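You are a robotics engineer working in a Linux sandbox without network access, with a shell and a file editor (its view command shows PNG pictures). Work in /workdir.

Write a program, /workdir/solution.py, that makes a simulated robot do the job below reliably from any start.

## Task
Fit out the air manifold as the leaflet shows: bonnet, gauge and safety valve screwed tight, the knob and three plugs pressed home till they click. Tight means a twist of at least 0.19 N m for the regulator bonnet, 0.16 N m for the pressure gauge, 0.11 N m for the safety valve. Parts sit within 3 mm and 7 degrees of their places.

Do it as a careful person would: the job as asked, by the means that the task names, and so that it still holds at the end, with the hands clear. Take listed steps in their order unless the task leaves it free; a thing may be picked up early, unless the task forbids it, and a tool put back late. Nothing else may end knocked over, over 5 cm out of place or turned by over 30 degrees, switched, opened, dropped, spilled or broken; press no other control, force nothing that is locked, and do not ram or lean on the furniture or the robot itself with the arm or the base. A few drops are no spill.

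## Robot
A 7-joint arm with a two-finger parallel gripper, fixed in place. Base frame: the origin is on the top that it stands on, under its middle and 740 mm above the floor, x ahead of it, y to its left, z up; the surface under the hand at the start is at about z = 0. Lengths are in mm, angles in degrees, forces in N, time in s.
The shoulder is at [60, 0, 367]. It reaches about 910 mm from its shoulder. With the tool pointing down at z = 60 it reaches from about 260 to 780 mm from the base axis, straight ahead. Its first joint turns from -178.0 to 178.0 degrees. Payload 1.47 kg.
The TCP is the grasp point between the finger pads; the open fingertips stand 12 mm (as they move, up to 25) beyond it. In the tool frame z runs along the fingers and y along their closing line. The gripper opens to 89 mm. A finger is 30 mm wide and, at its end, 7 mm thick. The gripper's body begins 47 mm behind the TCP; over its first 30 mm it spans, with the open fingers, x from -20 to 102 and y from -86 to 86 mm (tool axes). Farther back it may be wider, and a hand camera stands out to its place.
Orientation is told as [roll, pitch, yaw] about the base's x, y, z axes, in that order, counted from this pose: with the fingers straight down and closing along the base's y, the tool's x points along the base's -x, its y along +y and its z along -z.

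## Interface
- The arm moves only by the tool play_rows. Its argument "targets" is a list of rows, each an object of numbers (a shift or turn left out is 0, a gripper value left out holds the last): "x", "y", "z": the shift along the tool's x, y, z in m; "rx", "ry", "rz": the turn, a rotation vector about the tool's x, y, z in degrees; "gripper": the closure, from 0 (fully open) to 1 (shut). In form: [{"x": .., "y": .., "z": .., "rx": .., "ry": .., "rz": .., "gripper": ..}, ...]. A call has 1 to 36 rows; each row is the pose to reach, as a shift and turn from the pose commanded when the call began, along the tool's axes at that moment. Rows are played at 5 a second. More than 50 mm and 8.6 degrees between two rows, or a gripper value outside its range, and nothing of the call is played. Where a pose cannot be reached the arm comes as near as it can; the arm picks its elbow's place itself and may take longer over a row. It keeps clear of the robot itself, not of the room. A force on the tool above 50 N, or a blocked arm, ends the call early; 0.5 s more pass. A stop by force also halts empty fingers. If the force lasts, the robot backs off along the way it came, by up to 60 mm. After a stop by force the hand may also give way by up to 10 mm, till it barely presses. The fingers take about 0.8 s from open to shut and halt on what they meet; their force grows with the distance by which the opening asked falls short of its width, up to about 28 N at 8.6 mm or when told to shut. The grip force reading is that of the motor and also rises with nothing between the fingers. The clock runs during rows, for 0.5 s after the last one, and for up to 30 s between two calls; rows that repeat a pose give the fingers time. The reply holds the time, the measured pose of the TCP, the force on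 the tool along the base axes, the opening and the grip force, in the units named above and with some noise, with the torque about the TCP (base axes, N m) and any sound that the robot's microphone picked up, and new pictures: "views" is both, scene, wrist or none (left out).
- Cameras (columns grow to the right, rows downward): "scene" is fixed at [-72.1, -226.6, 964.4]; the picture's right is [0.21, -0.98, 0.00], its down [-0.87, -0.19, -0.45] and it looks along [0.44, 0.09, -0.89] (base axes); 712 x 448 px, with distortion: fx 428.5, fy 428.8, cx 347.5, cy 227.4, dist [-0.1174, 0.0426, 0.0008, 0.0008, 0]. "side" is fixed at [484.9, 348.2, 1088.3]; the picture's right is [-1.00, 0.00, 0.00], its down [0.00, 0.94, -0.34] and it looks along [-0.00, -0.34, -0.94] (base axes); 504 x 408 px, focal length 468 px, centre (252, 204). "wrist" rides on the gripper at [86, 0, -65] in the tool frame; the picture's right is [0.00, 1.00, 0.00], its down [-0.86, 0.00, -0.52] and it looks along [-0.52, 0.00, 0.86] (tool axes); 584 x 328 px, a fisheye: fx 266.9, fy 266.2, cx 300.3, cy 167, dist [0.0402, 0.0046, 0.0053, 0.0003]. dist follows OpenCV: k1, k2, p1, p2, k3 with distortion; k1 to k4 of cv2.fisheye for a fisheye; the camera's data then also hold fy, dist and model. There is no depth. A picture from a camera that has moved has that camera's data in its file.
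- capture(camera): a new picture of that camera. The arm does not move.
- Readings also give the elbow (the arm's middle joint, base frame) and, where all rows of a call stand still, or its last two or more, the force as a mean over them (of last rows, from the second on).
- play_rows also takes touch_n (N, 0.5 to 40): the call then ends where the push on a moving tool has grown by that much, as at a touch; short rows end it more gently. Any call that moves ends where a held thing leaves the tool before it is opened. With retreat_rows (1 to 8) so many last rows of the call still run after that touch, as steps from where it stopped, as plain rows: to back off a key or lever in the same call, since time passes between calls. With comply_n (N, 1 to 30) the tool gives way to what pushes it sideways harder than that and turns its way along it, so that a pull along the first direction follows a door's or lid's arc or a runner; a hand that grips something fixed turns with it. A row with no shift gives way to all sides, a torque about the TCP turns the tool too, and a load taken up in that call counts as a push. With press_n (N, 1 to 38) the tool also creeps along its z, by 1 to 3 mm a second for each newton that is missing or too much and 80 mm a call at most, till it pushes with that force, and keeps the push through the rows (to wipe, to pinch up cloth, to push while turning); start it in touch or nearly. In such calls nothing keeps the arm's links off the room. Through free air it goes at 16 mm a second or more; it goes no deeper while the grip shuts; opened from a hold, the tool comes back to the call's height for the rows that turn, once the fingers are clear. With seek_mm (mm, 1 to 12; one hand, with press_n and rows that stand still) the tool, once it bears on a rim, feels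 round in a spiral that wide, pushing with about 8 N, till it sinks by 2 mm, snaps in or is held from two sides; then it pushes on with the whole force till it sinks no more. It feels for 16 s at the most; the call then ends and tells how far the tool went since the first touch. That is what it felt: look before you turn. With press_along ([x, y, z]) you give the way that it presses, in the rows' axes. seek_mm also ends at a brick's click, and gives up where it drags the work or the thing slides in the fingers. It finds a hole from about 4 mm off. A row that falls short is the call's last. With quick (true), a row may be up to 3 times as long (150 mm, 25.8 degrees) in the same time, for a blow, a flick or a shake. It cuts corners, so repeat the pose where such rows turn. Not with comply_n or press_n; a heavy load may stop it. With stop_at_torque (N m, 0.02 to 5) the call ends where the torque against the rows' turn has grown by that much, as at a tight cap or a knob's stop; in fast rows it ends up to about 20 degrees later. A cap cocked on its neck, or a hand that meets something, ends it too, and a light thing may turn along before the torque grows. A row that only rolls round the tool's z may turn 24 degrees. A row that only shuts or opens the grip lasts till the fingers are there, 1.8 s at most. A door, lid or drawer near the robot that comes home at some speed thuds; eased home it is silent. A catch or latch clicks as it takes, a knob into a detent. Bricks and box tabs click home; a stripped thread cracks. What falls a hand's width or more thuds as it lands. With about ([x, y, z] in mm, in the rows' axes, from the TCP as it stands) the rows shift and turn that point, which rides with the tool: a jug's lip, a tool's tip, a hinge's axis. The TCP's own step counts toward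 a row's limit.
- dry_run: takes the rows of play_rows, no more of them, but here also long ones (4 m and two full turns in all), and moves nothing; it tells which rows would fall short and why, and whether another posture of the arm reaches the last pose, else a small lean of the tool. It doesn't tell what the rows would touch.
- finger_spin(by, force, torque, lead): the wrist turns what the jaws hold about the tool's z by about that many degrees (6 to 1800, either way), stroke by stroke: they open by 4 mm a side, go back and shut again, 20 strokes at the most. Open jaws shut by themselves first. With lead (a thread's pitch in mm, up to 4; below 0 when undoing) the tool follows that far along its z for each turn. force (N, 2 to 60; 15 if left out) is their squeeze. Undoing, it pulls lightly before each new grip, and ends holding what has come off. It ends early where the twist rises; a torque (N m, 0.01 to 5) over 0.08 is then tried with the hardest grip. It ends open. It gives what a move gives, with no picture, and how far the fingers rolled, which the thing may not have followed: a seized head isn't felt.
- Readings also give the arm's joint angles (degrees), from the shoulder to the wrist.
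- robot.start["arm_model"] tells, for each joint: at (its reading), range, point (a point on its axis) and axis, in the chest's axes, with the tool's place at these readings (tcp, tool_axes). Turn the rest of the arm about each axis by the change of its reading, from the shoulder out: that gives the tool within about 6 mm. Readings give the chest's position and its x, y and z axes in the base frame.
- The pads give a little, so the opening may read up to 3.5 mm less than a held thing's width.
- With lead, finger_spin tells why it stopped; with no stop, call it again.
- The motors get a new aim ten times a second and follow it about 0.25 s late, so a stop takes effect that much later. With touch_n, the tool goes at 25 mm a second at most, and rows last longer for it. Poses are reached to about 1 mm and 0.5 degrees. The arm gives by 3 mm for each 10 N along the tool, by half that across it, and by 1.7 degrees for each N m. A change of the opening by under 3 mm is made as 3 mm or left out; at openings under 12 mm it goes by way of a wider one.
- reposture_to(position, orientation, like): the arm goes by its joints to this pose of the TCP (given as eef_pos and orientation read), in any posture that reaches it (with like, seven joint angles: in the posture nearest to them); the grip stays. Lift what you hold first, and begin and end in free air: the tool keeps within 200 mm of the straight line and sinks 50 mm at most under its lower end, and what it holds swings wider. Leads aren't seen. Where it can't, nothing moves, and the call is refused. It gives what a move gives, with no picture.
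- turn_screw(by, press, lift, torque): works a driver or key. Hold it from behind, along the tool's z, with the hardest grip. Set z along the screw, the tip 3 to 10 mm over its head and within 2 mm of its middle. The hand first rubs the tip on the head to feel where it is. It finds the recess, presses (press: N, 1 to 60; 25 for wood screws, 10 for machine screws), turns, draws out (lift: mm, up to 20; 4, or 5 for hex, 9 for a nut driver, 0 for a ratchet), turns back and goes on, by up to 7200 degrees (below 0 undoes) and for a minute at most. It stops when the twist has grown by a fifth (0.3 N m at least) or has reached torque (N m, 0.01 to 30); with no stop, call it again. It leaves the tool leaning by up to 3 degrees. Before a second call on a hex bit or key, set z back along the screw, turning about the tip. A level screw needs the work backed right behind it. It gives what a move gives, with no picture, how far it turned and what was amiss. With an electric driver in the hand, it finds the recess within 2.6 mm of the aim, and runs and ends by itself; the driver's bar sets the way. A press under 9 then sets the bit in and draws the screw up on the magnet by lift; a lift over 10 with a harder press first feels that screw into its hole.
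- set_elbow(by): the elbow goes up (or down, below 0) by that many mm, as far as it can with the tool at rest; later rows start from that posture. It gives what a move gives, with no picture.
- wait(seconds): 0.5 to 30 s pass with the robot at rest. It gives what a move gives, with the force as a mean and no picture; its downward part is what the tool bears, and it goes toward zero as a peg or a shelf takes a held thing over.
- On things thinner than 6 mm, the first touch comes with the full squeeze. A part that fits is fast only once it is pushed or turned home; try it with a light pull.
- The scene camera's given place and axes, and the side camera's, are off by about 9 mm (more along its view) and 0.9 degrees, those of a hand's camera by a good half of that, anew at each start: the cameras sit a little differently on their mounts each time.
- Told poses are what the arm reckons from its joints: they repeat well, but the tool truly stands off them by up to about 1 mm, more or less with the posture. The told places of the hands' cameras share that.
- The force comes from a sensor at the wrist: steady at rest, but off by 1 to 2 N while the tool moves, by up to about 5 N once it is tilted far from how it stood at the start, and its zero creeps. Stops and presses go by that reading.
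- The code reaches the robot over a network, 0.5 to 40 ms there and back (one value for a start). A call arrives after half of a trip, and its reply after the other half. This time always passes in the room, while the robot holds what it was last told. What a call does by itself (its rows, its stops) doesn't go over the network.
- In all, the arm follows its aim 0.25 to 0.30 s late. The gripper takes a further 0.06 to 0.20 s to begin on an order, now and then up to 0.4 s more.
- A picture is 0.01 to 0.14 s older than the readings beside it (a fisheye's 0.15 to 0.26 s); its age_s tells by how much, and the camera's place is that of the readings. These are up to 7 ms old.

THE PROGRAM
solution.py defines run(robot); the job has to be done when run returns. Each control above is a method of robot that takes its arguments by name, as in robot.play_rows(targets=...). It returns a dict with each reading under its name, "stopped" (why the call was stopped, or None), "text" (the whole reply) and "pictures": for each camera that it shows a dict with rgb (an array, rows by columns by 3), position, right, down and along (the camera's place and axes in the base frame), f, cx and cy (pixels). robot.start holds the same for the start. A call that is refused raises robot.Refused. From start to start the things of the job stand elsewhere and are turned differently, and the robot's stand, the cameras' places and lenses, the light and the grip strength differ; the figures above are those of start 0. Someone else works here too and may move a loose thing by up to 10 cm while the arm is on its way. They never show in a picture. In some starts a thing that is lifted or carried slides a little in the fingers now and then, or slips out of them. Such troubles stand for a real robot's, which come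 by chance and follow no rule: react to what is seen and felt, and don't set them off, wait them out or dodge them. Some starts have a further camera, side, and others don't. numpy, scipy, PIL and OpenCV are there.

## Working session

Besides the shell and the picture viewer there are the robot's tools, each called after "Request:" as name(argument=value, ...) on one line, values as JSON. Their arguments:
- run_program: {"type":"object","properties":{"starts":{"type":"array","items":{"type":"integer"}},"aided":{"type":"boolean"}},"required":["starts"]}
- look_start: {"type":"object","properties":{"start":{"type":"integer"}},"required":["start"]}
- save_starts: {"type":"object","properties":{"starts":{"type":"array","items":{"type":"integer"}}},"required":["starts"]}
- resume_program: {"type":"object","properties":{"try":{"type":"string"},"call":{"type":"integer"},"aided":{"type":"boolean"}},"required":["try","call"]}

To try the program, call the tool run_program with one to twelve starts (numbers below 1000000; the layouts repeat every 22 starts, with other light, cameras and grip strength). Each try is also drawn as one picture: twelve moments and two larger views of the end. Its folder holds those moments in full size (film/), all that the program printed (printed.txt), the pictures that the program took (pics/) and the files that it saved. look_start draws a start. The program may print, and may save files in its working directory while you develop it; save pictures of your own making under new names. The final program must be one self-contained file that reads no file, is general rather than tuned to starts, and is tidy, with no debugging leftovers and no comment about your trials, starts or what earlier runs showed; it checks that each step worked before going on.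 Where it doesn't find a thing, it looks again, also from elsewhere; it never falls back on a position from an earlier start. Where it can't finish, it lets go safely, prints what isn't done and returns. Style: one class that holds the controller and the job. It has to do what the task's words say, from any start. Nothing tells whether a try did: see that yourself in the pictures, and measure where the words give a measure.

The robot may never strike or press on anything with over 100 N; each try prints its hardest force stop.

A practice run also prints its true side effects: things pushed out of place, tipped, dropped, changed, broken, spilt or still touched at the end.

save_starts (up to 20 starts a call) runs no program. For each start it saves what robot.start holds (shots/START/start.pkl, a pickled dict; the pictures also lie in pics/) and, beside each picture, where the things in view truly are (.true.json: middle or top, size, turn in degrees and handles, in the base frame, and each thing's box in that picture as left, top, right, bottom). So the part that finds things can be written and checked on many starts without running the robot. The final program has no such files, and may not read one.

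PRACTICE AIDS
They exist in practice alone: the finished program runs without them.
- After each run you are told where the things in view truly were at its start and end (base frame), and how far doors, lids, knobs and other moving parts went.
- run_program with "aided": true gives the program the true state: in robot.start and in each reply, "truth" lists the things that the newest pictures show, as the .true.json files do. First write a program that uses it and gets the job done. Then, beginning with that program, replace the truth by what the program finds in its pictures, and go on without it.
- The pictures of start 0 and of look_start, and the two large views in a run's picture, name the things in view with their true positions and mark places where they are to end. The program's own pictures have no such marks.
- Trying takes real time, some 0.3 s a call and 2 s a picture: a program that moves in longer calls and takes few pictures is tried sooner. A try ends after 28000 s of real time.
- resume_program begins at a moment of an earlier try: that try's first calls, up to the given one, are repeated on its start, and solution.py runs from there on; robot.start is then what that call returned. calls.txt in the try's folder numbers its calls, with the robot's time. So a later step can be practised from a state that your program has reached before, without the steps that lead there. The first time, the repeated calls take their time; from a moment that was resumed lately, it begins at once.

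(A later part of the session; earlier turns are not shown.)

```bash
cd /workdir; cat src/e_scene.py src/f_plan.py
```

```text
    # ------------------------------------------------------------------------------ the bench

    def find_leaflet(self):
        """Finds the leaflet from above; the bench behind it and beyond the kit is kept out of."""
        for x, y in [(0, 150), (250, 150), (122, -150), (0, -150), (250, -150), (122, 200)]:
            self.look(self.at(x, y, 0), 430, spin=self.yaw + 90)
            if len(self.views) > 3 and self.place_leaflet():
                return
        raise RuntimeError("the leaflet was not found")

    def place_leaflet(self):
        places = [(*self.at(x, side * y, 0)[:2], self.yaw + side * 90 + skew) for side in (1, -1)
                  for x in range(-100, 401, 25) for y in range(200, 281, 20) for skew in (-10, -5, 0, 5, 10)]
        place, score = fit_leaflet(self.views, places)
        if score < 2200:
            return False
        face, axes = leaflet_face(*place), turn(UP, self.yaw)
        back = box(face[:3] + heading(place[2]) * LEAFLET_DEPTH * 0.6, [LEAFLET_DEPTH * 0.6, LEAFLET_WIDTH, LEAFLET_HEIGHT],
                   turn(UP, place[2]))
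        self.leaflet = [face + np.r_[0, 0, 0, 6, 4, 4, np.zeros(10)], back]
        self.side = np.sign(heading(place[2]) @ axes[:, 1])
        self.bounds = [box(self.at(0, self.side * (KIT_Y[1] + 500), 0), [3000, 1000, 2 * LEAFLET_HEIGHT + 20], axes),
                       box(self.at(0, self.side * (KIT_Y[1] + 605), 0), [3000, 1000, 3000], axes),
                       box(self.at(KIT_X[0] - 500, 0, 0), [1000, 3000, 3000], axes),
                       box(self.at(KIT_X[1] + 600, 0, 0), [1000, 3000, 240], axes)]
        return True

    def in_kit_area(self, point):
        x, y, _ = (point - self.origin) @ turn(UP, self.yaw)
        under_leaflet = clearance(np.linspace(point, point + LEAFLET_HEIGHT * UP, 30), self.leaflet).min() < 4
        return KIT_X[0] < x < KIT_X[1] and KIT_Y[0] < self.side * y < KIT_Y[1] and not under_leaflet

    def cleared(self, view):
        """The view without the things that are not loose parts."""
        body, *rest = self.manifold_solids()
        ports = [rod(self.at(x, 0, 30), self.at(x, 0, BODY_TOP), 8) for x in (GAUGE_PORT, VALVE_PORT)]
        top = box(self.at(BODY_MIDDLE, 0, BODY_TOP), [BODY_LENGTH - 8, BODY_WIDTH - 8, 0.1], turn(UP, self.yaw))
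        on_top = shadow_of(view, [top]) & (cv2.dilate(view.paints["blue"], np.ones((3, 3))) < 0)
        fixed = rest + ports + self.leaflet[:1] + [solid for part in self.fitted for solid in part_solids(part)]
        footprints = [block * np.r_[1, 1, 0, 1, 1, 0.01, np.ones(10)] for block in self.blocks]
        return without(view, shadow_of(view, fixed, 2) | shadow_of(view, [body], 2) & ~on_top,
                       shadow_of(view, self.blocks, 1) & ~shadow_of(view, footprints))

    def scan(self, view):
        """Brings the list of loose parts up to date with what a view shows."""
        view = rest = self.cleared(view)
        self.loose = [part for part in self.loose if sight(view, part) < 0.9 * part.sight
                      and (sight(view, part) < 0.25 or match(view, part) > 0.2)]
        for part in self.loose:
            rest = without(rest, shadow_of(view, part_solids(part), 3))
        for paint, (smallest, kinds) in TELLTALES.items():
            tried = []
            while True:
                spots = [spot for spot in patches(rest, paint, smallest) if self.in_kit_area(spot)
                         and np.linalg.norm(spot - view.origin) < 520 and unit(view.origin - spot)[2] > 0.5
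                         and all(np.linalg.norm(spot - other) > 5 for other in tried)]
                if not spots:
                    break
                tried.append(spots[0])
                part = fit_resting(dict.fromkeys(kinds, 1), [rest], spots[0])
                part.sight = sight(view, part)
                if part.match > 0.3 and part.sight > 0.03:
                    self.loose.append(part)
                    rest = without(rest, shadow_of(view, part_solids(part), 2))

    def look_over(self, spots, distance, done=lambda: False):
        """Looks at one spot after another, where it can, till it is done; returns the views."""
        views = []
        for spot in spots:
            if done():
                break
            view = self.look(spot, distance, spin=self.yaw + 90)
            if view:
                views.append(view)
                if self.blocks:
                    self.scan(view)
        return views

    def survey(self):
        """Looks over the whole kit to find the blocks and the loose parts."""
        before = self.views[-11:]
        spots = [(380, 120), (90, 120), (-200, 120), (-200, -120), (90, -120), (330, -120)]
        views = self.look_over([self.at(x, self.side * y, 0) for x, y in spots], 330)
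        if not self.blocks or (len(views) > 3 and any(has_moved(views, block) for block in self.blocks)):
            self.blocks = fit_blocks(before + views, self.at(BODY_MIDDLE, 0, 0))
            for view in before[::2] + views:
                self.scan(view)
        self.views = []

    def all_known(self, kind, but):
        """Whether all parts of a kind are accounted for without this one."""
        known = [part for part in self.loose + self.fitted if part.kind == kind and part is not but]
        return len(known) >= sum(kind == step for step, _ in STEPS)

    def search(self, kind, near):
        """Looks again, at doubtful parts and from elsewhere, till parts of a kind are known; returns them."""
        def found():
            return [part for part in self.loose if part.kind == kind]

        self.look_over([near * [1, 1, 0]], 300, found)
        for part in list(self.loose):
            if not found() and paint_of(part.kind) == paint_of(kind) and (part.match < 0.55 or self.all_known(part.kind, part)):
                self.inspect(part)
        spots = [self.at(x, self.side * y, 0) for x in range(-330, 500, 160) for y in (-170, 0, 190)]
        self.look_over(sorted(spots, key=lambda spot: np.linalg.norm(spot - near)), 300, found)
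        return found()

    def part_near(self, guess):
        """The loose part that has taken the place of a guess, if there is one."""
        parts = [part for part in self.loose if paint_of(part.kind) == paint_of(guess.kind)
                 and np.linalg.norm(part.middle - guess.middle) < 30]
        return min(parts, key=lambda part: np.linalg.norm(part.middle - guess.middle), default=None)

    def alone(self, view, part):
        """The view with evidence for no other part than this one."""
        others = [solid for other in self.loose if other is not part for solid in part_solids(other)]
        return without(self.cleared(view), shadow_of(view, others))

    def identify(self, part, views):
        """The kind and pose that fit these views of a part best."""
        views = [self.alone(view, part) for view in views]
        kinds = {kind: 0.85 if self.all_known(kind, but=part) else 1 for kind in TELLTALES[paint_of(part.kind)][1]}
        spot = on_level(views[-1], project(views[-1], bulk_of(part)), 15)
        at_rest, free = fit_resting(kinds, views, spot), fit_freely(kinds, views, spot)
        best = free if free.score > 1.2 * at_rest.score else at_rest
        if best.axis[2] > 0.985:
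            best.axis = UP
        if best.kind == "knob" and bore_shown(views, best, 1) > bore_shown(views, best, -1):
            best.axis = -best.axis
        best.sight, best.views = 1.0, views
        return best

    def inspect(self, guess):
        """Looks at a part from two sides or more; returns it with its kind and pose fixed, or None if it is gone."""
        views, part, best = [], guess, None
        way = bearing(guess.axis) if guess.kind == "knob" and abs(guess.axis[2]) < 0.5 else self.yaw
        way += 180 * ((self.position - guess.middle) @ heading(way) < 0)
        for side in (0, 180, 90, -90):
            view = self.look(part.middle, 210, 27, way + side)
            if view:
                part.sight = np.inf if match(self.alone(view, part), part) > 0.6 else 0
                self.scan(view)
                if self.part_near(part):
                    views, part = views + [view], self.part_near(part)
                    best = self.identify(part, views) if len(views) > 1 else None
            if (side and not views) or (best and best.match > (0.72 if paint_of(best.kind) == "grey" else 0.6)):
                break
        self.loose = [other for other in self.loose if other is not part]
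        if not best or best.match < 0.3:
            return None
        self.loose = [other for other in self.loose if np.linalg.norm(other.middle - best.middle) > 10] + [best]
        return best

    def find(self, kind, near):
        """A loose part of this kind, looked at closely."""
        for _ in range(5):
            guesses = self.search(kind, near)
            if not guesses:
                break
            guess = min(guesses, key=lambda part: np.linalg.norm(part.middle - near) - 500 * min(part.match, 0.6)
                        + 300 * sum(np.linalg.norm(part.middle - middle) < 10 for middle, _ in self.bad_grips))
            part, near = self.inspect(guess), guess.middle
            if part and part.kind == kind:
                return part
        raise RuntimeError(f"the {kind} was not found")

    # ------------------------------------------------------------------------------ planning

    def approach(self, grip, middle, axes, solids, lift=None):
        """How the hand can come to hold a part here and leave again, straight up if lift is given."""
        position = middle - axes @ grip.held.middle
        here = postures(position, axes)
        if not here:
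            return None
        rooms, ample = [], 2.5 if lift else 6
        for slack in (14, 9, 5):
            points, on_finger = closing_points(grip.width, slack)
            points, margins = position + points @ axes.T, np.where(on_finger, 0, 5) + bool(lift)
            if (points[:, 2] - 1.6 * margins).min() < 1:
                return None
            gap = (clearance(points, solids, 12) - margins).min()
            rooms.append((min(gap, slack / 2, ample), slack, points, margins))
            if gap > min(slack / 2 - 2, ample) or gap < -slack / 2:
                break
        room, slack, points, margins = max(rooms, key=lambda entry: entry[0])
        if room < 1.2:
            return None
        carried = position + np.vstack([shape for shape, _ in part_shapes(grip.held)]) @ axes.T
        snug = clearance(carried, solids, 2).min() - 0.7
        for way in [UP] if lift else [UP, unit(UP - axes[:, 2]), -axes[:, 2]]:
            length = lift or 60
            if any((clearance(points + way * part * length, solids, 9) - margins).min() < min(room, 3) - 0.3
                   or (not lift and clearance(carried + way * part * length, solids, 2).min() < snug)
                   for part in (0.15, 0.35, 0.65, 1)):
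                continue
            options = [(self.strain(joints) + self.strain(low) + 0.1 * self.effort(joints), joints, low)
                       for joints in postures(position + way * length, axes) for low in here
                       if np.abs(joints - low).max() < 35]
            for cost, joints, low in sorted(options, key=lambda option: option[0]):
                if min(arm_gap(low, points[::7], solids), arm_gap(joints, points[::7] + way * length, solids)) > 8:
                    return Record(position=position, axes=axes, way=way * length, joints=joints,
                                  opening=grip.width + slack, cost=cost + 8 * (ample - room))
        return None

    def free_spots(self, part, solids):
        """A few spots, within easy reach, where there is room to set a part down."""
        spots = np.array([self.at(x, self.side * y, 0) for x in range(-330, 460, 20) for y in range(-230, 200, 20)])
        room = np.minimum(clearance(spots + 15 * UP, solids, 150), clearance(spots + 80 * UP, solids, 150))
        costs = np.abs(np.linalg.norm(spots, axis=1) - 470) / 6 + np.linalg.norm(spots - part.middle, axis=1) / 40 \
            + (150 - room) / 3 + np.where(room < 45, np.inf, 0)
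        chosen = []
        while len(chosen) < 4 and np.isfinite(costs.min()):
            chosen.append((spots[costs.argmin()], costs.min()))
            costs[np.linalg.norm(spots - chosen[-1][0], axis=1) < 70] = np.inf
        return chosen

    def fit_for_standing(self, part, solids):
        """Whether a lying part can be taken with a grip that lets it be stood up."""
        axes = tool_axes(bearing(part.axis) + 180, 50)
        start, end, radius, _ = SECTIONS[part.kind][HOLDS[part.kind][0]]
        grip = Record(held=part_at(part.kind, pad_spot(-axes[2], min(part.middle[2] - 3, 7), 2 * radius), axes.T @ part.axis),
                      width=2 * radius)
        reach = self.approach(grip, along(part, end), axes, solids)
        return reach is not None and reach.cost < 50

    def drop_for(self, grip, goal, solids):
        """The best way to bring a held part to one of a goal's spots."""
        options, squat = [], SECTIONS[grip.held.kind][0][2] > 12
        for pitched in pitches_for(grip, goal.rise):
            points = goal.spots[0][0] + (closing_points(grip.width, 9)[0] - grip.held.middle) @ pitched.T
            fall = max(0, 1.3 - points[:, 2].min())
            if fall > (14 if abs(goal.rise) < 45 else 6 * squat) or (goal.core and clearance(points, goal.core, 3).min() < 2.2):
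                continue
            for (middle, cost), spin in itertools.product(goal.spots, range(0, 360, 15 if goal.lift else 30)):
                middle, cost = middle + fall * UP, cost + 5 * fall
                axes = turn(UP, spin) @ pitched
                options += [(cost + self.strain(joints) + 0.1 * self.effort(joints), middle, axes)
                            for joints in sorted(postures(middle - axes @ grip.held.middle, axes), key=self.strain)[:1]]
        found = []
        for cost, middle, axes in sorted(options, key=lambda option: option[0])[:40]:
            drop = self.approach(grip, middle, axes, solids, goal.lift)
            placed = part_at(grip.held.kind, middle, axes @ grip.held.axis)
            if drop and (abs(goal.rise) > 45 or self.fit_for_standing(placed, solids)):
                drop.part, drop.final, drop.cost = placed, goal.lift is not None, drop.cost + cost
                found.append(drop)
                if len(found) > 3:
                    break
        return min(found, key=lambda drop: drop.cost, default=None)

    def goals_for(self, part, place, solids):
        """Where a part may go, best first: into its place if one is given, or on the bench: upright, lying, inverted."""
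        goals, spots = [], self.free_spots(part, solids)
        if place is not None:
            entered = FEET[part.kind][1]
            core = [rod(place, place + BODY_TOP * UP, BODY_WIDTH / 2)] + \
                [solid for solid in solids if solid[6] and np.linalg.norm((solid[:3] - place)[:2]) < 3]
            goals.append(Record(rise=90, spots=[(place + UP * (entered + length_of(part.kind) / 2), 0)], core=core,
                                lift=max(50, max(solid[2] + solid[5] for solid in core) - entered + 25),
                                slant=62 if part.kind in SLENDER else 0))
        lying = min(0, min(RESTS[part.kind], key=abs))
        for rise in [90] * (part.kind not in SLENDER) + [lying] + [-90] * int(part.axis[2] < -0.9):
            if spots:
                goals.append(Record(rise=rise, lift=None, slant=180, core=None,
                                    spots=[(resting(part.kind, spot, 0, rise).middle, cost) for spot, cost in spots]))
        return goals

    def plan(self, part, place, patience):
        """A grip for a part, the way to take it, and the way to put it in its place or down again."""
        solids = self.solids(but=part)
        grips = [*grips_across(part), *grips_lengthwise(part)]
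        for grip, (middle, axes) in itertools.product(grips, self.bad_grips):
            if np.linalg.norm(part.middle - middle) < 10:
                grip.cost += 35 * (np.trace(axes.T @ grip.axes) > 2.92) + 25 * (abs(axes[:, 1] @ grip.axes[:, 1]) > 0.95)
        grips.sort(key=lambda grip: grip.cost)
        picks, best = {}, (np.inf, None)
        for rank, goal in enumerate(self.goals_for(part, place, solids)):
            drops = {}
            for index, grip in enumerate(grips):
                key = (grip.width, *np.round(np.r_[grip.held.middle, 50 * grip.held.axis]))
                if grip.cost + rank * patience > best[0] - 15:
                    break
                if abs(grip.slant or 0) > goal.slant or not pitches_for(grip, goal.rise) or not drops.get(key, True):
                    continue
                if index not in picks:
                    picks[index] = self.approach(grip, part.middle, grip.axes, solids)
                if picks[index] and key not in drops:
                    drops[key] = clear_of_hand(grip) and self.drop_for(grip, goal, solids)
                if picks[index] and drops[key]:
                    cost = rank * patience + grip.cost + picks[index].cost + drops[key].cost
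                    best = min(best, (cost, (grip, picks[index], drops[key])), key=lambda entry: entry[0])
                    if sum(map(bool, drops.values())) > 11:
                        break
        if not best[1]:
            raise RuntimeError(f"no grip fits the {part.kind}")
        return best[1]

    def upright_postures(self, position, lift, opening, solids):
        """The hand pointing down so far above a position, turned in steps: (joints, room round the hand down there)."""
        points = hand_points(round(opening))[0]
        options = [joints for yaw in (0, 120, 240) for joints in postures(position + lift * UP, tool_axes(yaw))
                   if arm_gap(joints, position[None], solids) > 20]
        if not options:
            raise RuntimeError("the manifold is out of reach")
        arm = min(options, key=lambda joints: self.strain(np.r_[joints[:6], 0]))[:6]
        turned = [np.r_[arm, last] for last in range(-165, 166, 5)]
        hands = [position + points @ forward(joints)[1].T for joints in turned]
        return [(joints, min(clearance(hand, solids, 15).min(), arm_gap(joints, hand[::7] + lift * UP, solids)))
                for joints, hand in zip(turned, hands)]
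```

```bash
cd /workdir; cat src/g_hands.py; ls runs/034_start93; grep -n "Trying again\|Not done" runs/034_start93/log.txt | cut -c1-160
```

```text
    # ------------------------------------------------------------------------------ handling

    def arrive(self, joints, opening=None):
        """Travels to the posture from which the hand goes down."""
        if opening is not None and self.opening > opening - 4:
            self.grip(opening and opening + 6)
        route = self.route_to(joints)
        if not route:
            raise RuntimeError("there is no way there")
        self.travel(route)
        if opening:
            self.grip(opening)
        self.way_out = self.position

    def leave(self):
        """Goes back to where the hand came down from."""
        if self.way_out is not None:
            self.move(self.way_out, step=10)
        self.way_out = None

    def sink(self, position, force=3, step=1.5):
        """Goes gently towards a position till it bears on something; tells whether it does."""
        for _ in range(8):
            start = self.position
            if self.feel(position, force, step):
                if np.linalg.norm(self.position - start) < 1.5:
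                    return True
            elif np.linalg.norm(self.position - position) < 0.1:
                break
        return False

    def last_look(self, part):
        """The shift and turn that a picture from just above adds to a part's pose."""
        view = self.alone(self.snap(), part)
        if match(view, part) < -0.3:
            raise RuntimeError(f"the {part.kind} is no longer there")
        fits = []
        for views in ([view], part.views + [view]):
            score = scorer(views, part.middle, reach_of([part.kind]))
            fits.append(climb(lambda v: score(part_shapes(part_at(part.kind, part.middle + [*v[:2], 0], turn(UP, v[2]) @ part.axis))),
                              np.zeros(3), [1, 1, 3])[0])
        if np.linalg.norm(fits[0][:2]) > 5 and match(view, part) < 0.7 * part.match:
            raise RuntimeError(f"the {part.kind} has moved")
        return np.r_[fits[1][:2], 0], turn(UP, fits[1][2] * (abs(part.axis[2]) < 0.9))

    def take(self, part, grip, pick):
        """Picks up a loose part."""
        self.bad_grips.append((part.middle, grip.axes))
        self.arrive(pick.joints, pick.opening)
        shift, swing = self.last_look(part)
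        position = part.middle + shift + swing @ (pick.position - part.middle)
        self.move(position + pick.way * 0.9, swing @ pick.axes)
        if self.feel(position + pick.way * 0.15, 6) or self.feel(position, 4, 2):
            if np.linalg.norm(self.position - position) > 3:
                raise RuntimeError(f"the fingers met something beside the {part.kind}")
            self.move(self.position + 0.7 * UP)
        self.grip(0)
        if not (5 if grip.slant is None else grip.width - 2.5) < self.opening < grip.width + 2:
            raise RuntimeError(f"the fingers closed on {self.opening} mm, which is not the {part.kind}")
        self.loose = [other for other in self.loose if other is not part]
        self.hold, self.way_out = grip, self.position + pick.way
        self.way_back = Record(**vars(pick), part=part)
        self.leave()
        self.check_hold()
        self.bad_grips.pop()

    def check_hold(self):
        if self.opening < 5:
            kind, self.hold = self.hold.held.kind, None
            raise RuntimeError(f"the {kind} has slipped out")

    def let_go(self, drop):
        self.grip(drop.opening)
        self.hold = None
        self.leave()

    def put_down(self, drop):
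        """Sets the held part down on the bench."""
        self.arrive(drop.joints)
        self.check_hold()
        if not self.feel(drop.position + 8 * unit(drop.way), 4):
            self.sink(drop.position - 4 * UP)
        if self.position[2] - drop.position[2] > 15:
            self.bumps.append(rod(drop.part.middle * [1, 1, 0], drop.part.middle + self.position - drop.position, 15))
            raise RuntimeError("something is in the way on the bench")
        self.let_go(drop)
        drop.part.sight, drop.part.match = 0.5, 1.0
        self.loose.append(drop.part)

    def put_in(self, drop):
        """Feels the held part into its place and lets go."""
        kind = drop.part.kind
        depth = FEET[kind][0] - FEET[kind][1]
        self.arrive(drop.joints)
        self.check_hold()
        self.feel(drop.position + (depth + 4) * UP, 3, 4)
        offsets, heights = [5 * heading(self.yaw)] * (kind in ("gauge", "valve")) + PROBES, []
        for offset in offsets:
            heights.append(self.probe(drop.position + offset, depth, kind))
            if heights[-1] < max(heights) - 0.65 * depth or (depth > 5 and heights[-1] < 0.3 * depth):
                break
            if len(heights) > 7 and min(heights) < np.median(heights) - 0.45 * depth:
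                self.probe(drop.position + offsets[np.argmin(heights)], depth, kind)
                break
        else:
            raise RuntimeError(f"the {kind} does not go in")
        self.way_out = self.position + drop.way
        self.let_go(drop)

    def probe(self, position, depth, kind):
        """Lifts the held part clear of its place and tries it at a position; returns how far above that it stops."""
        lifted = self.position + max(2, position[2] + depth + 3 - self.position[2]) * UP
        if np.linalg.norm((position - lifted)[:2]) > 0.1:
            self.play([(lifted, self.axes)] * 2 + [(np.r_[position[:2], lifted[2]], self.axes)])
        if not self.sink(position - 7 * UP):
            raise RuntimeError(f"the {kind} finds nothing to rest on")
        if self.measured[0][2] > position[2] + depth + 8:
            raise RuntimeError(f"something is in the {kind}'s place")
        if kind == "plug":
            self.feel(self.position - 14 * UP, 10, 1.5)
        return self.measured[0][2] - position[2]

    # ------------------------------------------------------------------------------ fastening

    def touch_top(self, part):
        """Touches a fitted part with the shut fingertips; returns how far it stands above its home."""
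        position = along(part, length_of(part.kind)) + fingertip(0) * UP
        options = self.upright_postures(position, 40, 0, self.solids(but=part))
        self.arrive(min(options, key=lambda option: self.effort(option[0]) - 40 * min(option[1], 8))[0], 0)
        if not self.feel(position + (FEET[part.kind][1] - FEET[part.kind][2] + 3) * UP, 3, 4):
            self.sink(position - 6 * UP)
        return self.measured[0][2] - position[2]

    def press(self, part):
        """Presses the part under the shut fingertips; tells whether it has clicked home."""
        start = self.position
        for force, rows in PUSHES:
            stopped = self.play([(self.position, self.axes)] * rows, press_n=force)
            clicked = any(sound in self.reply["text"].partition("heard")[2] for sound in ("snap", "click"))
            if clicked or stopped:
                break
        self.position = self.measured[0] - ARM_GIVE * self.reply["force"][2] * UP
        self.move(start + 4 * UP, step=5)
        self.position = self.measured[0]
        self.sink(start - 15 * UP)
        excess = self.measured[0][2] - fingertip(0) - along(part, length_of(part.kind))[2]
        return -2.5 < excess < (2.5 if clicked or part.kind == "plug" else 0.6)

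    def twist(self, angle, step=20, lead=PITCH, **options):
        """Turns the hand clockwise, following a thread; returns how far it turned and whether it was stopped."""
        start, axes = self.position, self.axes
        angles = np.linspace(0, angle, int(np.ceil(abs(angle) / step)) + 1)[1:]
        rows = [{"rz": float(part), "z": float(lead * part / 360000)} for part in angles]
        stopped = self.send(rows, start - lead * angle / 360 * UP, axes @ turn(UP, angle), **options)
        if stopped and "torque" not in stopped:
            raise RuntimeError(stopped)
        if stopped:
            angle = (bearing(axes[:, 0]) - bearing(self.axes[:, 0]) + 10) % 360 - 10
            self.position, self.axes = start - lead * angle / 360 * UP, axes @ turn(UP, angle)
        return angle, bool(stopped)

    def torque(self, count=3):
        """The twist on the tool against a clockwise turn, as the mean of a few readings."""
        return np.mean([self.read(self.robot.wait(seconds=0.5))["ft_torque"][2] for _ in range(count)])

    def screw(self, part, excess):
        """Screws in a part that stands so far above its home, stroke by stroke; returns the last twist."""
        start, end, radius, _ = SECTIONS[part.kind][HOLDS[part.kind][0]]
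        opening, wanted = 2 * radius + 10, 1.5 * TIGHT[part.kind]
        lowest = along(part, max(start + 4, end - 24)) + fingertip(2 * radius) * UP
        options = self.upright_postures(lowest, length_of(part.kind) - start + 25, opening, self.solids(but=part))
        runs = itertools.groupby(options, lambda option: option[1] > 3.5)
        arc = max(([joints for joints, _ in run] for free, run in runs if free), key=len, default=[])[:55]
        if len(arc) < 5:
            raise RuntimeError(f"there is no room to turn the {part.kind}")
        span, needed = arc[-1][6] - arc[0][6], max(0, excess) / PITCH * 360
        self.arrive(arc[0], opening)
        if self.feel(lowest + max(0, excess) * UP, 5):
            raise RuntimeError(f"the fingers met something beside the {part.kind}")
        zero, stroke, seated, twists = self.torque(), None, False, [0]
        while needed > -720 and twists[-1] < wanted and len(twists) < 60:
            if stroke is None:
                self.grip(0)
                if abs(self.opening - 2 * radius) > 4:
                    raise RuntimeError(f"the {part.kind} is not between the fingers")
                stroke = 0
            if seated:
                angle = self.twist(4)[0]
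                twists.append(self.torque(3 if twists[-1] > wanted / 2 else 1) - zero)
                seated = len(twists) < 5 or max(twists[-4:]) > 0.06
            elif needed > 270:
                angle, seated = self.twist(min(span - stroke, needed - 240), stop_at_torque=0.09)
            else:
                angle, seated = self.twist(span - stroke, 8, stop_at_torque=0.07)
            needed, stroke = needed - angle, stroke + angle
            if span - stroke < 4 and twists[-1] < wanted:
                self.grip(opening)
                self.twist(-stroke, lead=0)
                self.move(lowest + max(0, needed) / 360 * PITCH * UP)
                stroke = None
        self.grip(opening)
        return max(twists[-8:])
calls.txt
film
film.png
log.txt
pics
printed.txt
solution.py
state.pkl
steps.pkl
views.pkl
13:Trying again: sabotage.
50:Trying again: sabotage.
86:Trying again: sabotage.
94:Trying again: the fingers closed on 18.0 mm, which is not the seat.
103:Trying again: the fingers closed on 18.0 mm, which is not the seat.
111:Trying again: the fingers closed on 18.0 mm, which is not the seat.
140:Trying again: sabotage.
143:Trying again: the bonnet was not in its place.
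174:Trying again: sabotage.
177:Trying again: the knob was not in its place.
233:Trying again: sabotage.
247:Trying again: something is in the valve's place.
251:Trying again: the valve was not in its place.
258:Trying again: something is in the valve's place.
262:Trying again: the valve was not in its place.
270:Trying again: something is in the valve's place.
274:Trying again: the valve was not in its place.
281:Trying again: something is in the valve's place.
285:Trying again: the valve was not in its place.
286:Not done: valve, plug, plug, plug (the valve was not in its place).
```

```bash
cd /workdir; sed -n 1,14p runs/034_start93/log.txt | cut -c1-260; echo ...; sed -n 222,262p runs/034_start93/log.txt | cut -c1-260; cat dev/x3.py; cat dev/trace.py
```

```text
#0-5 t6 find_manifold() -> None
#5-14 t16 find_leaflet() -> None
#14-41 t50 calibrate() -> None
#41-60 t74 survey() -> None
#60-60 t74 plan(<plug [325.4   7.8   9. ] ax[95 31  0] m0.86> [268.7  42.3  -0.3] 100) -> (<grip sl70 w18 c8 tipH20> <at [334.2  10.7  30.6] q[  5  10   0 151  -7  39  -7] op27 c21> <at [257.1 368.7  30.6] q[ 68  21   0 135 -39  33 -48] op32 c32>)
#60-60 t74 hemmed_in(<plug [327.1   6.    9. ] ax[95 31  0] m0.86> [325.4   7.8   9. ] 10) -> True
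TRUE [326.0, 6.0, 9.0] d[0.7 0.5 0. ] tilt 90 #60-66 t87 inspect(<plug [327.1   6.    9. ] ax[95 31  0] m0.86>) -> <plug [326.7   6.5   9. ] ax[95 32  0] m0.84>
#66-66 t87 plan(<plug [326.7   6.5   9. ] ax[95 32  0] m0.84> None 100) -> (<grip sl90 w18 c4 tipH32> <at [338.5  10.6  27. ] q[  2   3   0 167   0  10 -17] op32 c99> <at [258.9 374.8  27. ] q[ 62  20   0 138   0  22 -58] op32 c49>)
#70-72 t98 last_look -> ([ 0.  -0.1  0. ] R)
#66-79 t107 take -> None
SABOTAGE plug [378.9 146.4 141.5]
#79 t116 put_down(<at [258.9 374.8  27. ] q[ 62  20   0 138   0  22 -58] op32 c49>) RAISED RuntimeError('sabotage')
Trying again: sabotage.
TRUE [227.0, -192.0, 9.0] d[ 0.4 -0.6  0. ] tilt 90 #84-91 t124 inspect(<plug [ 227.  -192.8    9. ] ax[ 86 -51   0] m0.83>) -> <plug [ 227.4 -192.6    9. ] ax[ 85 -52   0] m0.86>
...
T-0.02 85 85 85 85 85 85 85 85! 4 T0.00 4 T-0.02 4 T0.01 4 T-0.03 69! 4 T-0.01 81 85! 4 T0.01 81 85! 4 T0.00 75 6 85 85! 4 T-0.01 57! 4 T0.16 4 T0.15 4 T0.18 4 T0.23 #944-1064 t1556 screw(<gauge [399.5 173.1  44.2] ax[  0   0 100] m0.00> 5.93) -> 0.25
#1065-1070 t1565 touch_top(<gauge [399.5 173.1  44.2] ax[  0   0 100] m0.00>) -> 0.73
#938-1071 t1567 secure(<gauge [399.5 173.1  44.2] ax[  0   0 100] m0.00>) -> None
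TRUE [434.0, -29.0, 11.0] d[-0.9  0.4  0.5] tilt 94 #1071-1077 t1574 inspect(<valve [433.3 -28.7  11.5] ax[-71 -71  -7] m0.70>) -> <valve [433.1 -28.6  11.5] ax[-70 -71  -7] m0.87>
#1077-1077 t1574 plan(<valve [433.1 -28.6  11.5] ax[-70 -71  -7] m0.87> [357.1 130.7  -0.3] 100) -> (<grip slNone w53.0 c45 tipH27> <at [440.1 -35.7  24.1] q[ -5  16   0 147   0  17  39] op67.0 c27> <at [373.8 318.9  24.1] q[ 45  23   0 133   0  23  60] op67.0
#1079-1081 t1581 last_look -> ([ 0.1 -0.1  0. ] R)
#1077-1088 t1591 take -> None
   #1090 play_rows None ['heard: thud'] [-0.3, -0.5, -0.5]
SABOTAGE valve [475.  228.7 218.3]
#1088 t1598 put_down(<at [373.8 318.9  24.1] q[ 45  23   0 133   0  23  60] op67.0 c42>) RAISED RuntimeError('sabotage')
#1071 t1598 bring(valve 130) RAISED RuntimeError('sabotage')
Trying again: sabotage.
TRUE [648.0, 342.0, 12.0] d[ 0.8 -0.1 -0.5] tilt 90 #1095-1103 t1611 inspect(<valve [649.4 342.   11.5] ax[-84 -55  -7] m0.80>) -> <valve [648.8 341.9  11.5] ax[-84 -54  -7] m0.79>
#1103-1103 t1611 plan(<valve [648.8 341.9  11.5] ax[-84 -54  -7] m0.79> [357.1 130.7  -0.3] 100) -> (<grip sl-90 w23.0 c4 tipH26> <at [647.9 341.3  27.9] q[30 56  0 73  0 47 -3] op37.0 c11> <at [434.3 421.6  27.9] q[ 49  39   0 104  -6  39 114] op37.0 c34>)
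#1106-1108 t1621 last_look -> ([-0.4 -0.1  0. ] R)
    SLID w 22.8 TRUE [649.0, 342.0, 72.0] d[-0.2  0.1 -0.6] tilt 90 expect tilt 94 tool [ 0.2  0.2 -0.6]
#1103-1115 t1630 take -> None
    SLID w 22.8 TRUE [435.0, 421.0, 72.0] d[-0.4 -0.6 -0.7] tilt 90 expect tilt 94 tool [-0.3 -0.6 -0.7]
#1115-1123 t1644 put_down -> None
TRUE [431.0, 420.0, 12.0] d[ 0.3 -1.  -0.5] tilt 94 #1123-1129 t1651 inspect(<valve [434.9 420.6  11.5] ax[-50  86  -7] m1.00>) -> <valve [431.3 419.   11.5] ax[-46  88  -7] m0.88>
#1129-1129 t1651 plan(<valve [431.3 419.   11.5] ax[-46  88  -7] m0.88> [357.1 130.7  -0.3] 200) -> (<grip sl-40 w23.0 c37 tipH16> <at [426.6 428.1  28.6] q[ 66  66   0  62 -40  91 142] op37.0 c5> <final [372.5 121.8  64.7] q[  7  23   0 129  26  64  18] op37.
#1132-1134 t1658 last_look -> ([-0.1  0.1  0. ] R)
#1129-1141 t1667 take -> None
#1141 t1680 put_in(<final [372.5 121.8  64.7] q[  7  23   0 129  26  64  18] op37.0 c20>) RAISED RuntimeError("something is in the valve's place")
#1092 t1680 bring(valve 130) RAISED RuntimeError("something is in the valve's place")
Trying again: something is in the valve's place.
#1151-1161 t1697 put_down -> None
#1161-1167 t1708 touch_top(<valve [357.1 130.7  49.7] ax[  0   0 100] m0.00>) -> -6.17
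#1161 t1710 secure(<valve [357.1 130.7  49.7] ax[  0   0 100] m0.00>) RAISED RuntimeError('the valve was not in its place')
Trying again: the valve was not in its place.
TRUE [419.0, 407.0, 12.0] d[ 0.7 -0.8 -0.5] tilt 94 #1168-1175 t1718 inspect(<valve [420.7 406.4  11.5] ax[-50  86  -7] m1.00>) -> <valve [419.7 406.2  11.5] ax[-49  87  -7] m0.83>
#1175-1175 t1718 plan(<valve [419.7 406.2  11.5] ax[-49  87  -7] m0.83> [357.1 130.7  -0.3] 100) -> (<grip sl-40 w23.0 c37 tipH16> <at [414.7 415.1  28.6] q[ 66  61   0  72 -41  87 144] op37.0 c14> <final [366.  115.2  64.7] q[  1  16   0 142  44  54  25] op28
#1179-1181 t1728 last_look -> ([0. 0. 0.] R)
#1175-1188 t1737 take -> None
#1188 t1750 put_in(<final [366.  115.2  64.7] q[  1  16   0 142  44  54  25] op28.0 c29>) RAISED RuntimeError("something is in the valve's place")
#1168 t1750 bring(valve 130) RAISED RuntimeError("something is in the valve's place")
Trying again: something is in the valve's place.
#1197-1206 t1766 put_down -> None
#1206-1212 t1778 touch_top(<valve [357.1 130.7  49.7] ax[  0   0 100] m0.00>) -> -6.07
#1206 t1779 secure(<valve [357.1 130.7  49.7] ax[  0   0 100] m0.00>) RAISED RuntimeError('the valve was not in its place')
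Trying again: the valve was not in its place.

# ---- dev: drop parts on purpose
import zlib as _z
_old=Dev.travel; _seen=set(); LIMIT=3600
def _travel(s,route):
    r=np.random.default_rng(_z.crc32(str((s.robot.start['joint angles'],s.done)).encode()))
    if s.hold and s.done not in _seen and r.random()<0.35:
        _seen.add(s.done); k=r.integers(len(route)-1); kind=s.hold.held.kind
        _old(s,list(route[:k+1])+[route[k]+(route[k+1]-route[k])*r.uniform(0.1,0.9)])
        s.grip(s.opening+16); s.robot.wait(seconds=1); s.grip(0); print('SABOTAGE',kind,s.position)
        raise RuntimeError('sabotage')
    _old(s,route)
Dev.travel=_travel

# ---- dev tracing
import pickle, builtins, traceback, time as _t
LOG=open('log.txt','w'); np.set_printoptions(precision=1,suppress=True,linewidth=250)
def print(*a): builtins.print(*a,file=LOG,flush=True)
def _slim(v): return {k:x for k,x in vars(v).items() if k not in('tones','hidden','paints')}
def _fmt(x):
    if isinstance(x,Record):
        if hasattr(x,'kind'): return f"<{x.kind} {x.middle} ax{np.round(x.axis*100).astype(int)} m{getattr(x,'match',0):.2f}>"
        if hasattr(x,'slant'): return f"<grip sl{x.slant} w{x.width} c{x.cost:.0f} tipH{(np.array([0,0,fingertip(x.width)])-along(x.held,0))@x.held.axis:.0f}>"
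        if hasattr(x,'way'): return f"<{'final' if getattr(x,'final',0) else 'at'} {x.position} q{x.joints.round().astype(int)} op{x.opening} c{x.cost:.0f}>"
        return '<rec>'
    if isinstance(x,(tuple,list)): return '('+' '.join(map(_fmt,x))+')'
    if isinstance(x,float): return f'{x:.2f}'
    if isinstance(x,np.ndarray) and x.ndim>1: return 'R'
    return str(x)
class Spy:
    def __init__(s,r): s.r=r; s.n=0; s.start=r.start; s.Refused=r.Refused; s.truth=r.start.get('truth'); s.t=0
    def __getattr__(s,k):
        def f(**a):
            try: o=getattr(s.r,k)(**a)
            except s.Refused as e: print('   REFUSED',k,e); raise
            s.n+=1; s.t=o.get('time_s',s.t)
            if s.t>LIMIT: raise TimeoutError('LIMIT')
            if k=='capture': s.truth=o.get('truth')
            txt=o['text']; heard=[l for l in txt.split('\n') if 'heard' in l]
            if 'press_n' in a: LOG.write('P%d%s '%(a['press_n'],o.get('force')))
            if heard or (o.get('stopped') and 'as much as was asked' not in o['stopped'] and 'amount asked' not in o['stopped']): print(f'   #{s.n} {k}',o.get('stopped'),heard,o.get('force'))
            return o
        return f
STATES={}; RESUME=None; FIRST=0; LIMIT=2200
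def _state(f):
    st={k:v for k,v in vars(f).items() if k in('origin','yaw','mount_error','told_mount','side','leaflet','bounds','blocks')}
    for n in('loose','fitted'): st[n]=[{k:x for k,x in vars(p).items() if k!='views'} for p in getattr(f,n)]
    return pickle.loads(pickle.dumps(st))
class Dev(ManifoldFitter):
    def bring(s,kind,x):
        STATES.setdefault(STEPS.index((kind,x)),(s.robot.n,_state(s))); return super().bring(kind,x)
    def snap(s):
        v=super().snap(); v.truth=s.robot.truth; v.call=s.robot.n; v.held=s.hold and vars(s.hold.held)
        with open('views.pkl','ab') as o: pickle.dump(_slim(v),o)
        if s.blocks: pickle.dump(_state(s),open('state.pkl','wb'))
        return v
    def twist(s,*a,**k):
        r=super().twist(*a,**k)
        if r[0]>0: LOG.write('%.0f%s '%(r[0],'!'*r[1]))
        return r
    def torque(s,*a):
        r=super().torque(*a); LOG.write('T%.2f '%r); return r
    def true(s,kind,p):
        T=[t for t in s.robot.truth or [] if t['name'].endswith(kind)]
        if T: t=min(T,key=lambda t:np.linalg.norm(t['centre']-p)); return f"TRUE {t['centre']} d{p-t['centre']} tilt {t['tilt']}"
        return ''
    def inspect(s,g):
        p=super().inspect(g)
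        if p and s.robot.truth is not None: LOG.write(s.true(p.kind,p.middle)+' ')
        return p
    def check_hold(s):
        super().check_hold()
        if s.robot.truth is not None:
            v=s.snap(); h=s.hold.held; p=s.measured[0]+s.measured[1]@h.middle
            T=[t for t in s.robot.truth if t['name'].endswith(h.kind)]; et=np.degrees(np.arccos(np.clip((s.measured[1]@h.axis)[2],-1,1)))
            t=min(T,key=lambda t:np.linalg.norm(t['centre']-p)) if T else None
            if not t or np.linalg.norm(t['centre']-p)>2 or abs(t['tilt']-et)>2.5: print('    SLID w',s.opening,s.true(h.kind,p),'expect tilt %.0f'%et,'tool',(t['centre']-p)@s.measured[1] if t else '')
    def probe(s,p,d,k):
        r=super().probe(p,d,k); LOG.write('p%.1f '%r); return r
    def sink(s,p,*a):
        r=super().sink(p,*a)
        if s.hold and s.hold.held.kind=='plug': LOG.write('s%.1f/'%(s.measured[0][2]-p[2]-7))
        return r
    def prepare(s):
        super().prepare()
        s.fitted=[standing(k,s.at(x,0,FEET[k][2])) for k,x in STEPS[:FIRST]]; s.done=FIRST
def _wrap(name):
    g=getattr(Dev,name)
    def f(s,*a,**k):
        n=s.robot.n
        try: r=g(s,*a,**k)
        except Exception as e: print(f'#{n} t{s.robot.t:.0f} {name}{_fmt(a)} RAISED {e!r}'); raise
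        print(f'#{n}-{s.robot.n} t{s.robot.t:.0f} {name}{_fmt(a) if name not in("take","put_in","put_down","last_look") else ""} -> {_fmt(r)}'); return r
    setattr(Dev,name,f)
for _n in 'find_manifold find_leaflet calibrate survey inspect plan last_look take put_down put_in touch_top press screw bring secure hemmed_in'.split(): _wrap(_n)
def run(robot):
    spy=Spy(robot)
    if RESUME: spy.start={**robot.start,'pictures':spy.capture(camera='wrist')['pictures']}
    f=Dev(spy)
    try:
        if RESUME:
            import base64,zlib
            step,st=pickle.loads(zlib.decompress(base64.b64decode(RESUME))); vars(f).update(st)
            f.loose,f.fitted=[[Record(**p) for p in st[n]] for n in('loose','fitted')]
            f.prepare=lambda:None; f.done=step
            if 'experiment' in globals(): experiment(f)
            else: f.run()
        else: f.run()
    except Exception: print(traceback.format_exc())
    finally:
        st=_state(f); pickle.dump(STATES,open('steps.pkl','wb'))
        pickle.dump(st,open('state.pkl','wb'))
        LOG.close(); builtins.print(''.join([l for l in open('log.txt') if l.startswith(('Not','Done')) or 'Error' in l and 'RAISED' not in l][-2:]),f'calls {f.robot.n} t {f.robot.t} cpu {_t.process_time():.0f} MB {__import__("resource").getrusage(0).ru_maxrss//1000}')
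```

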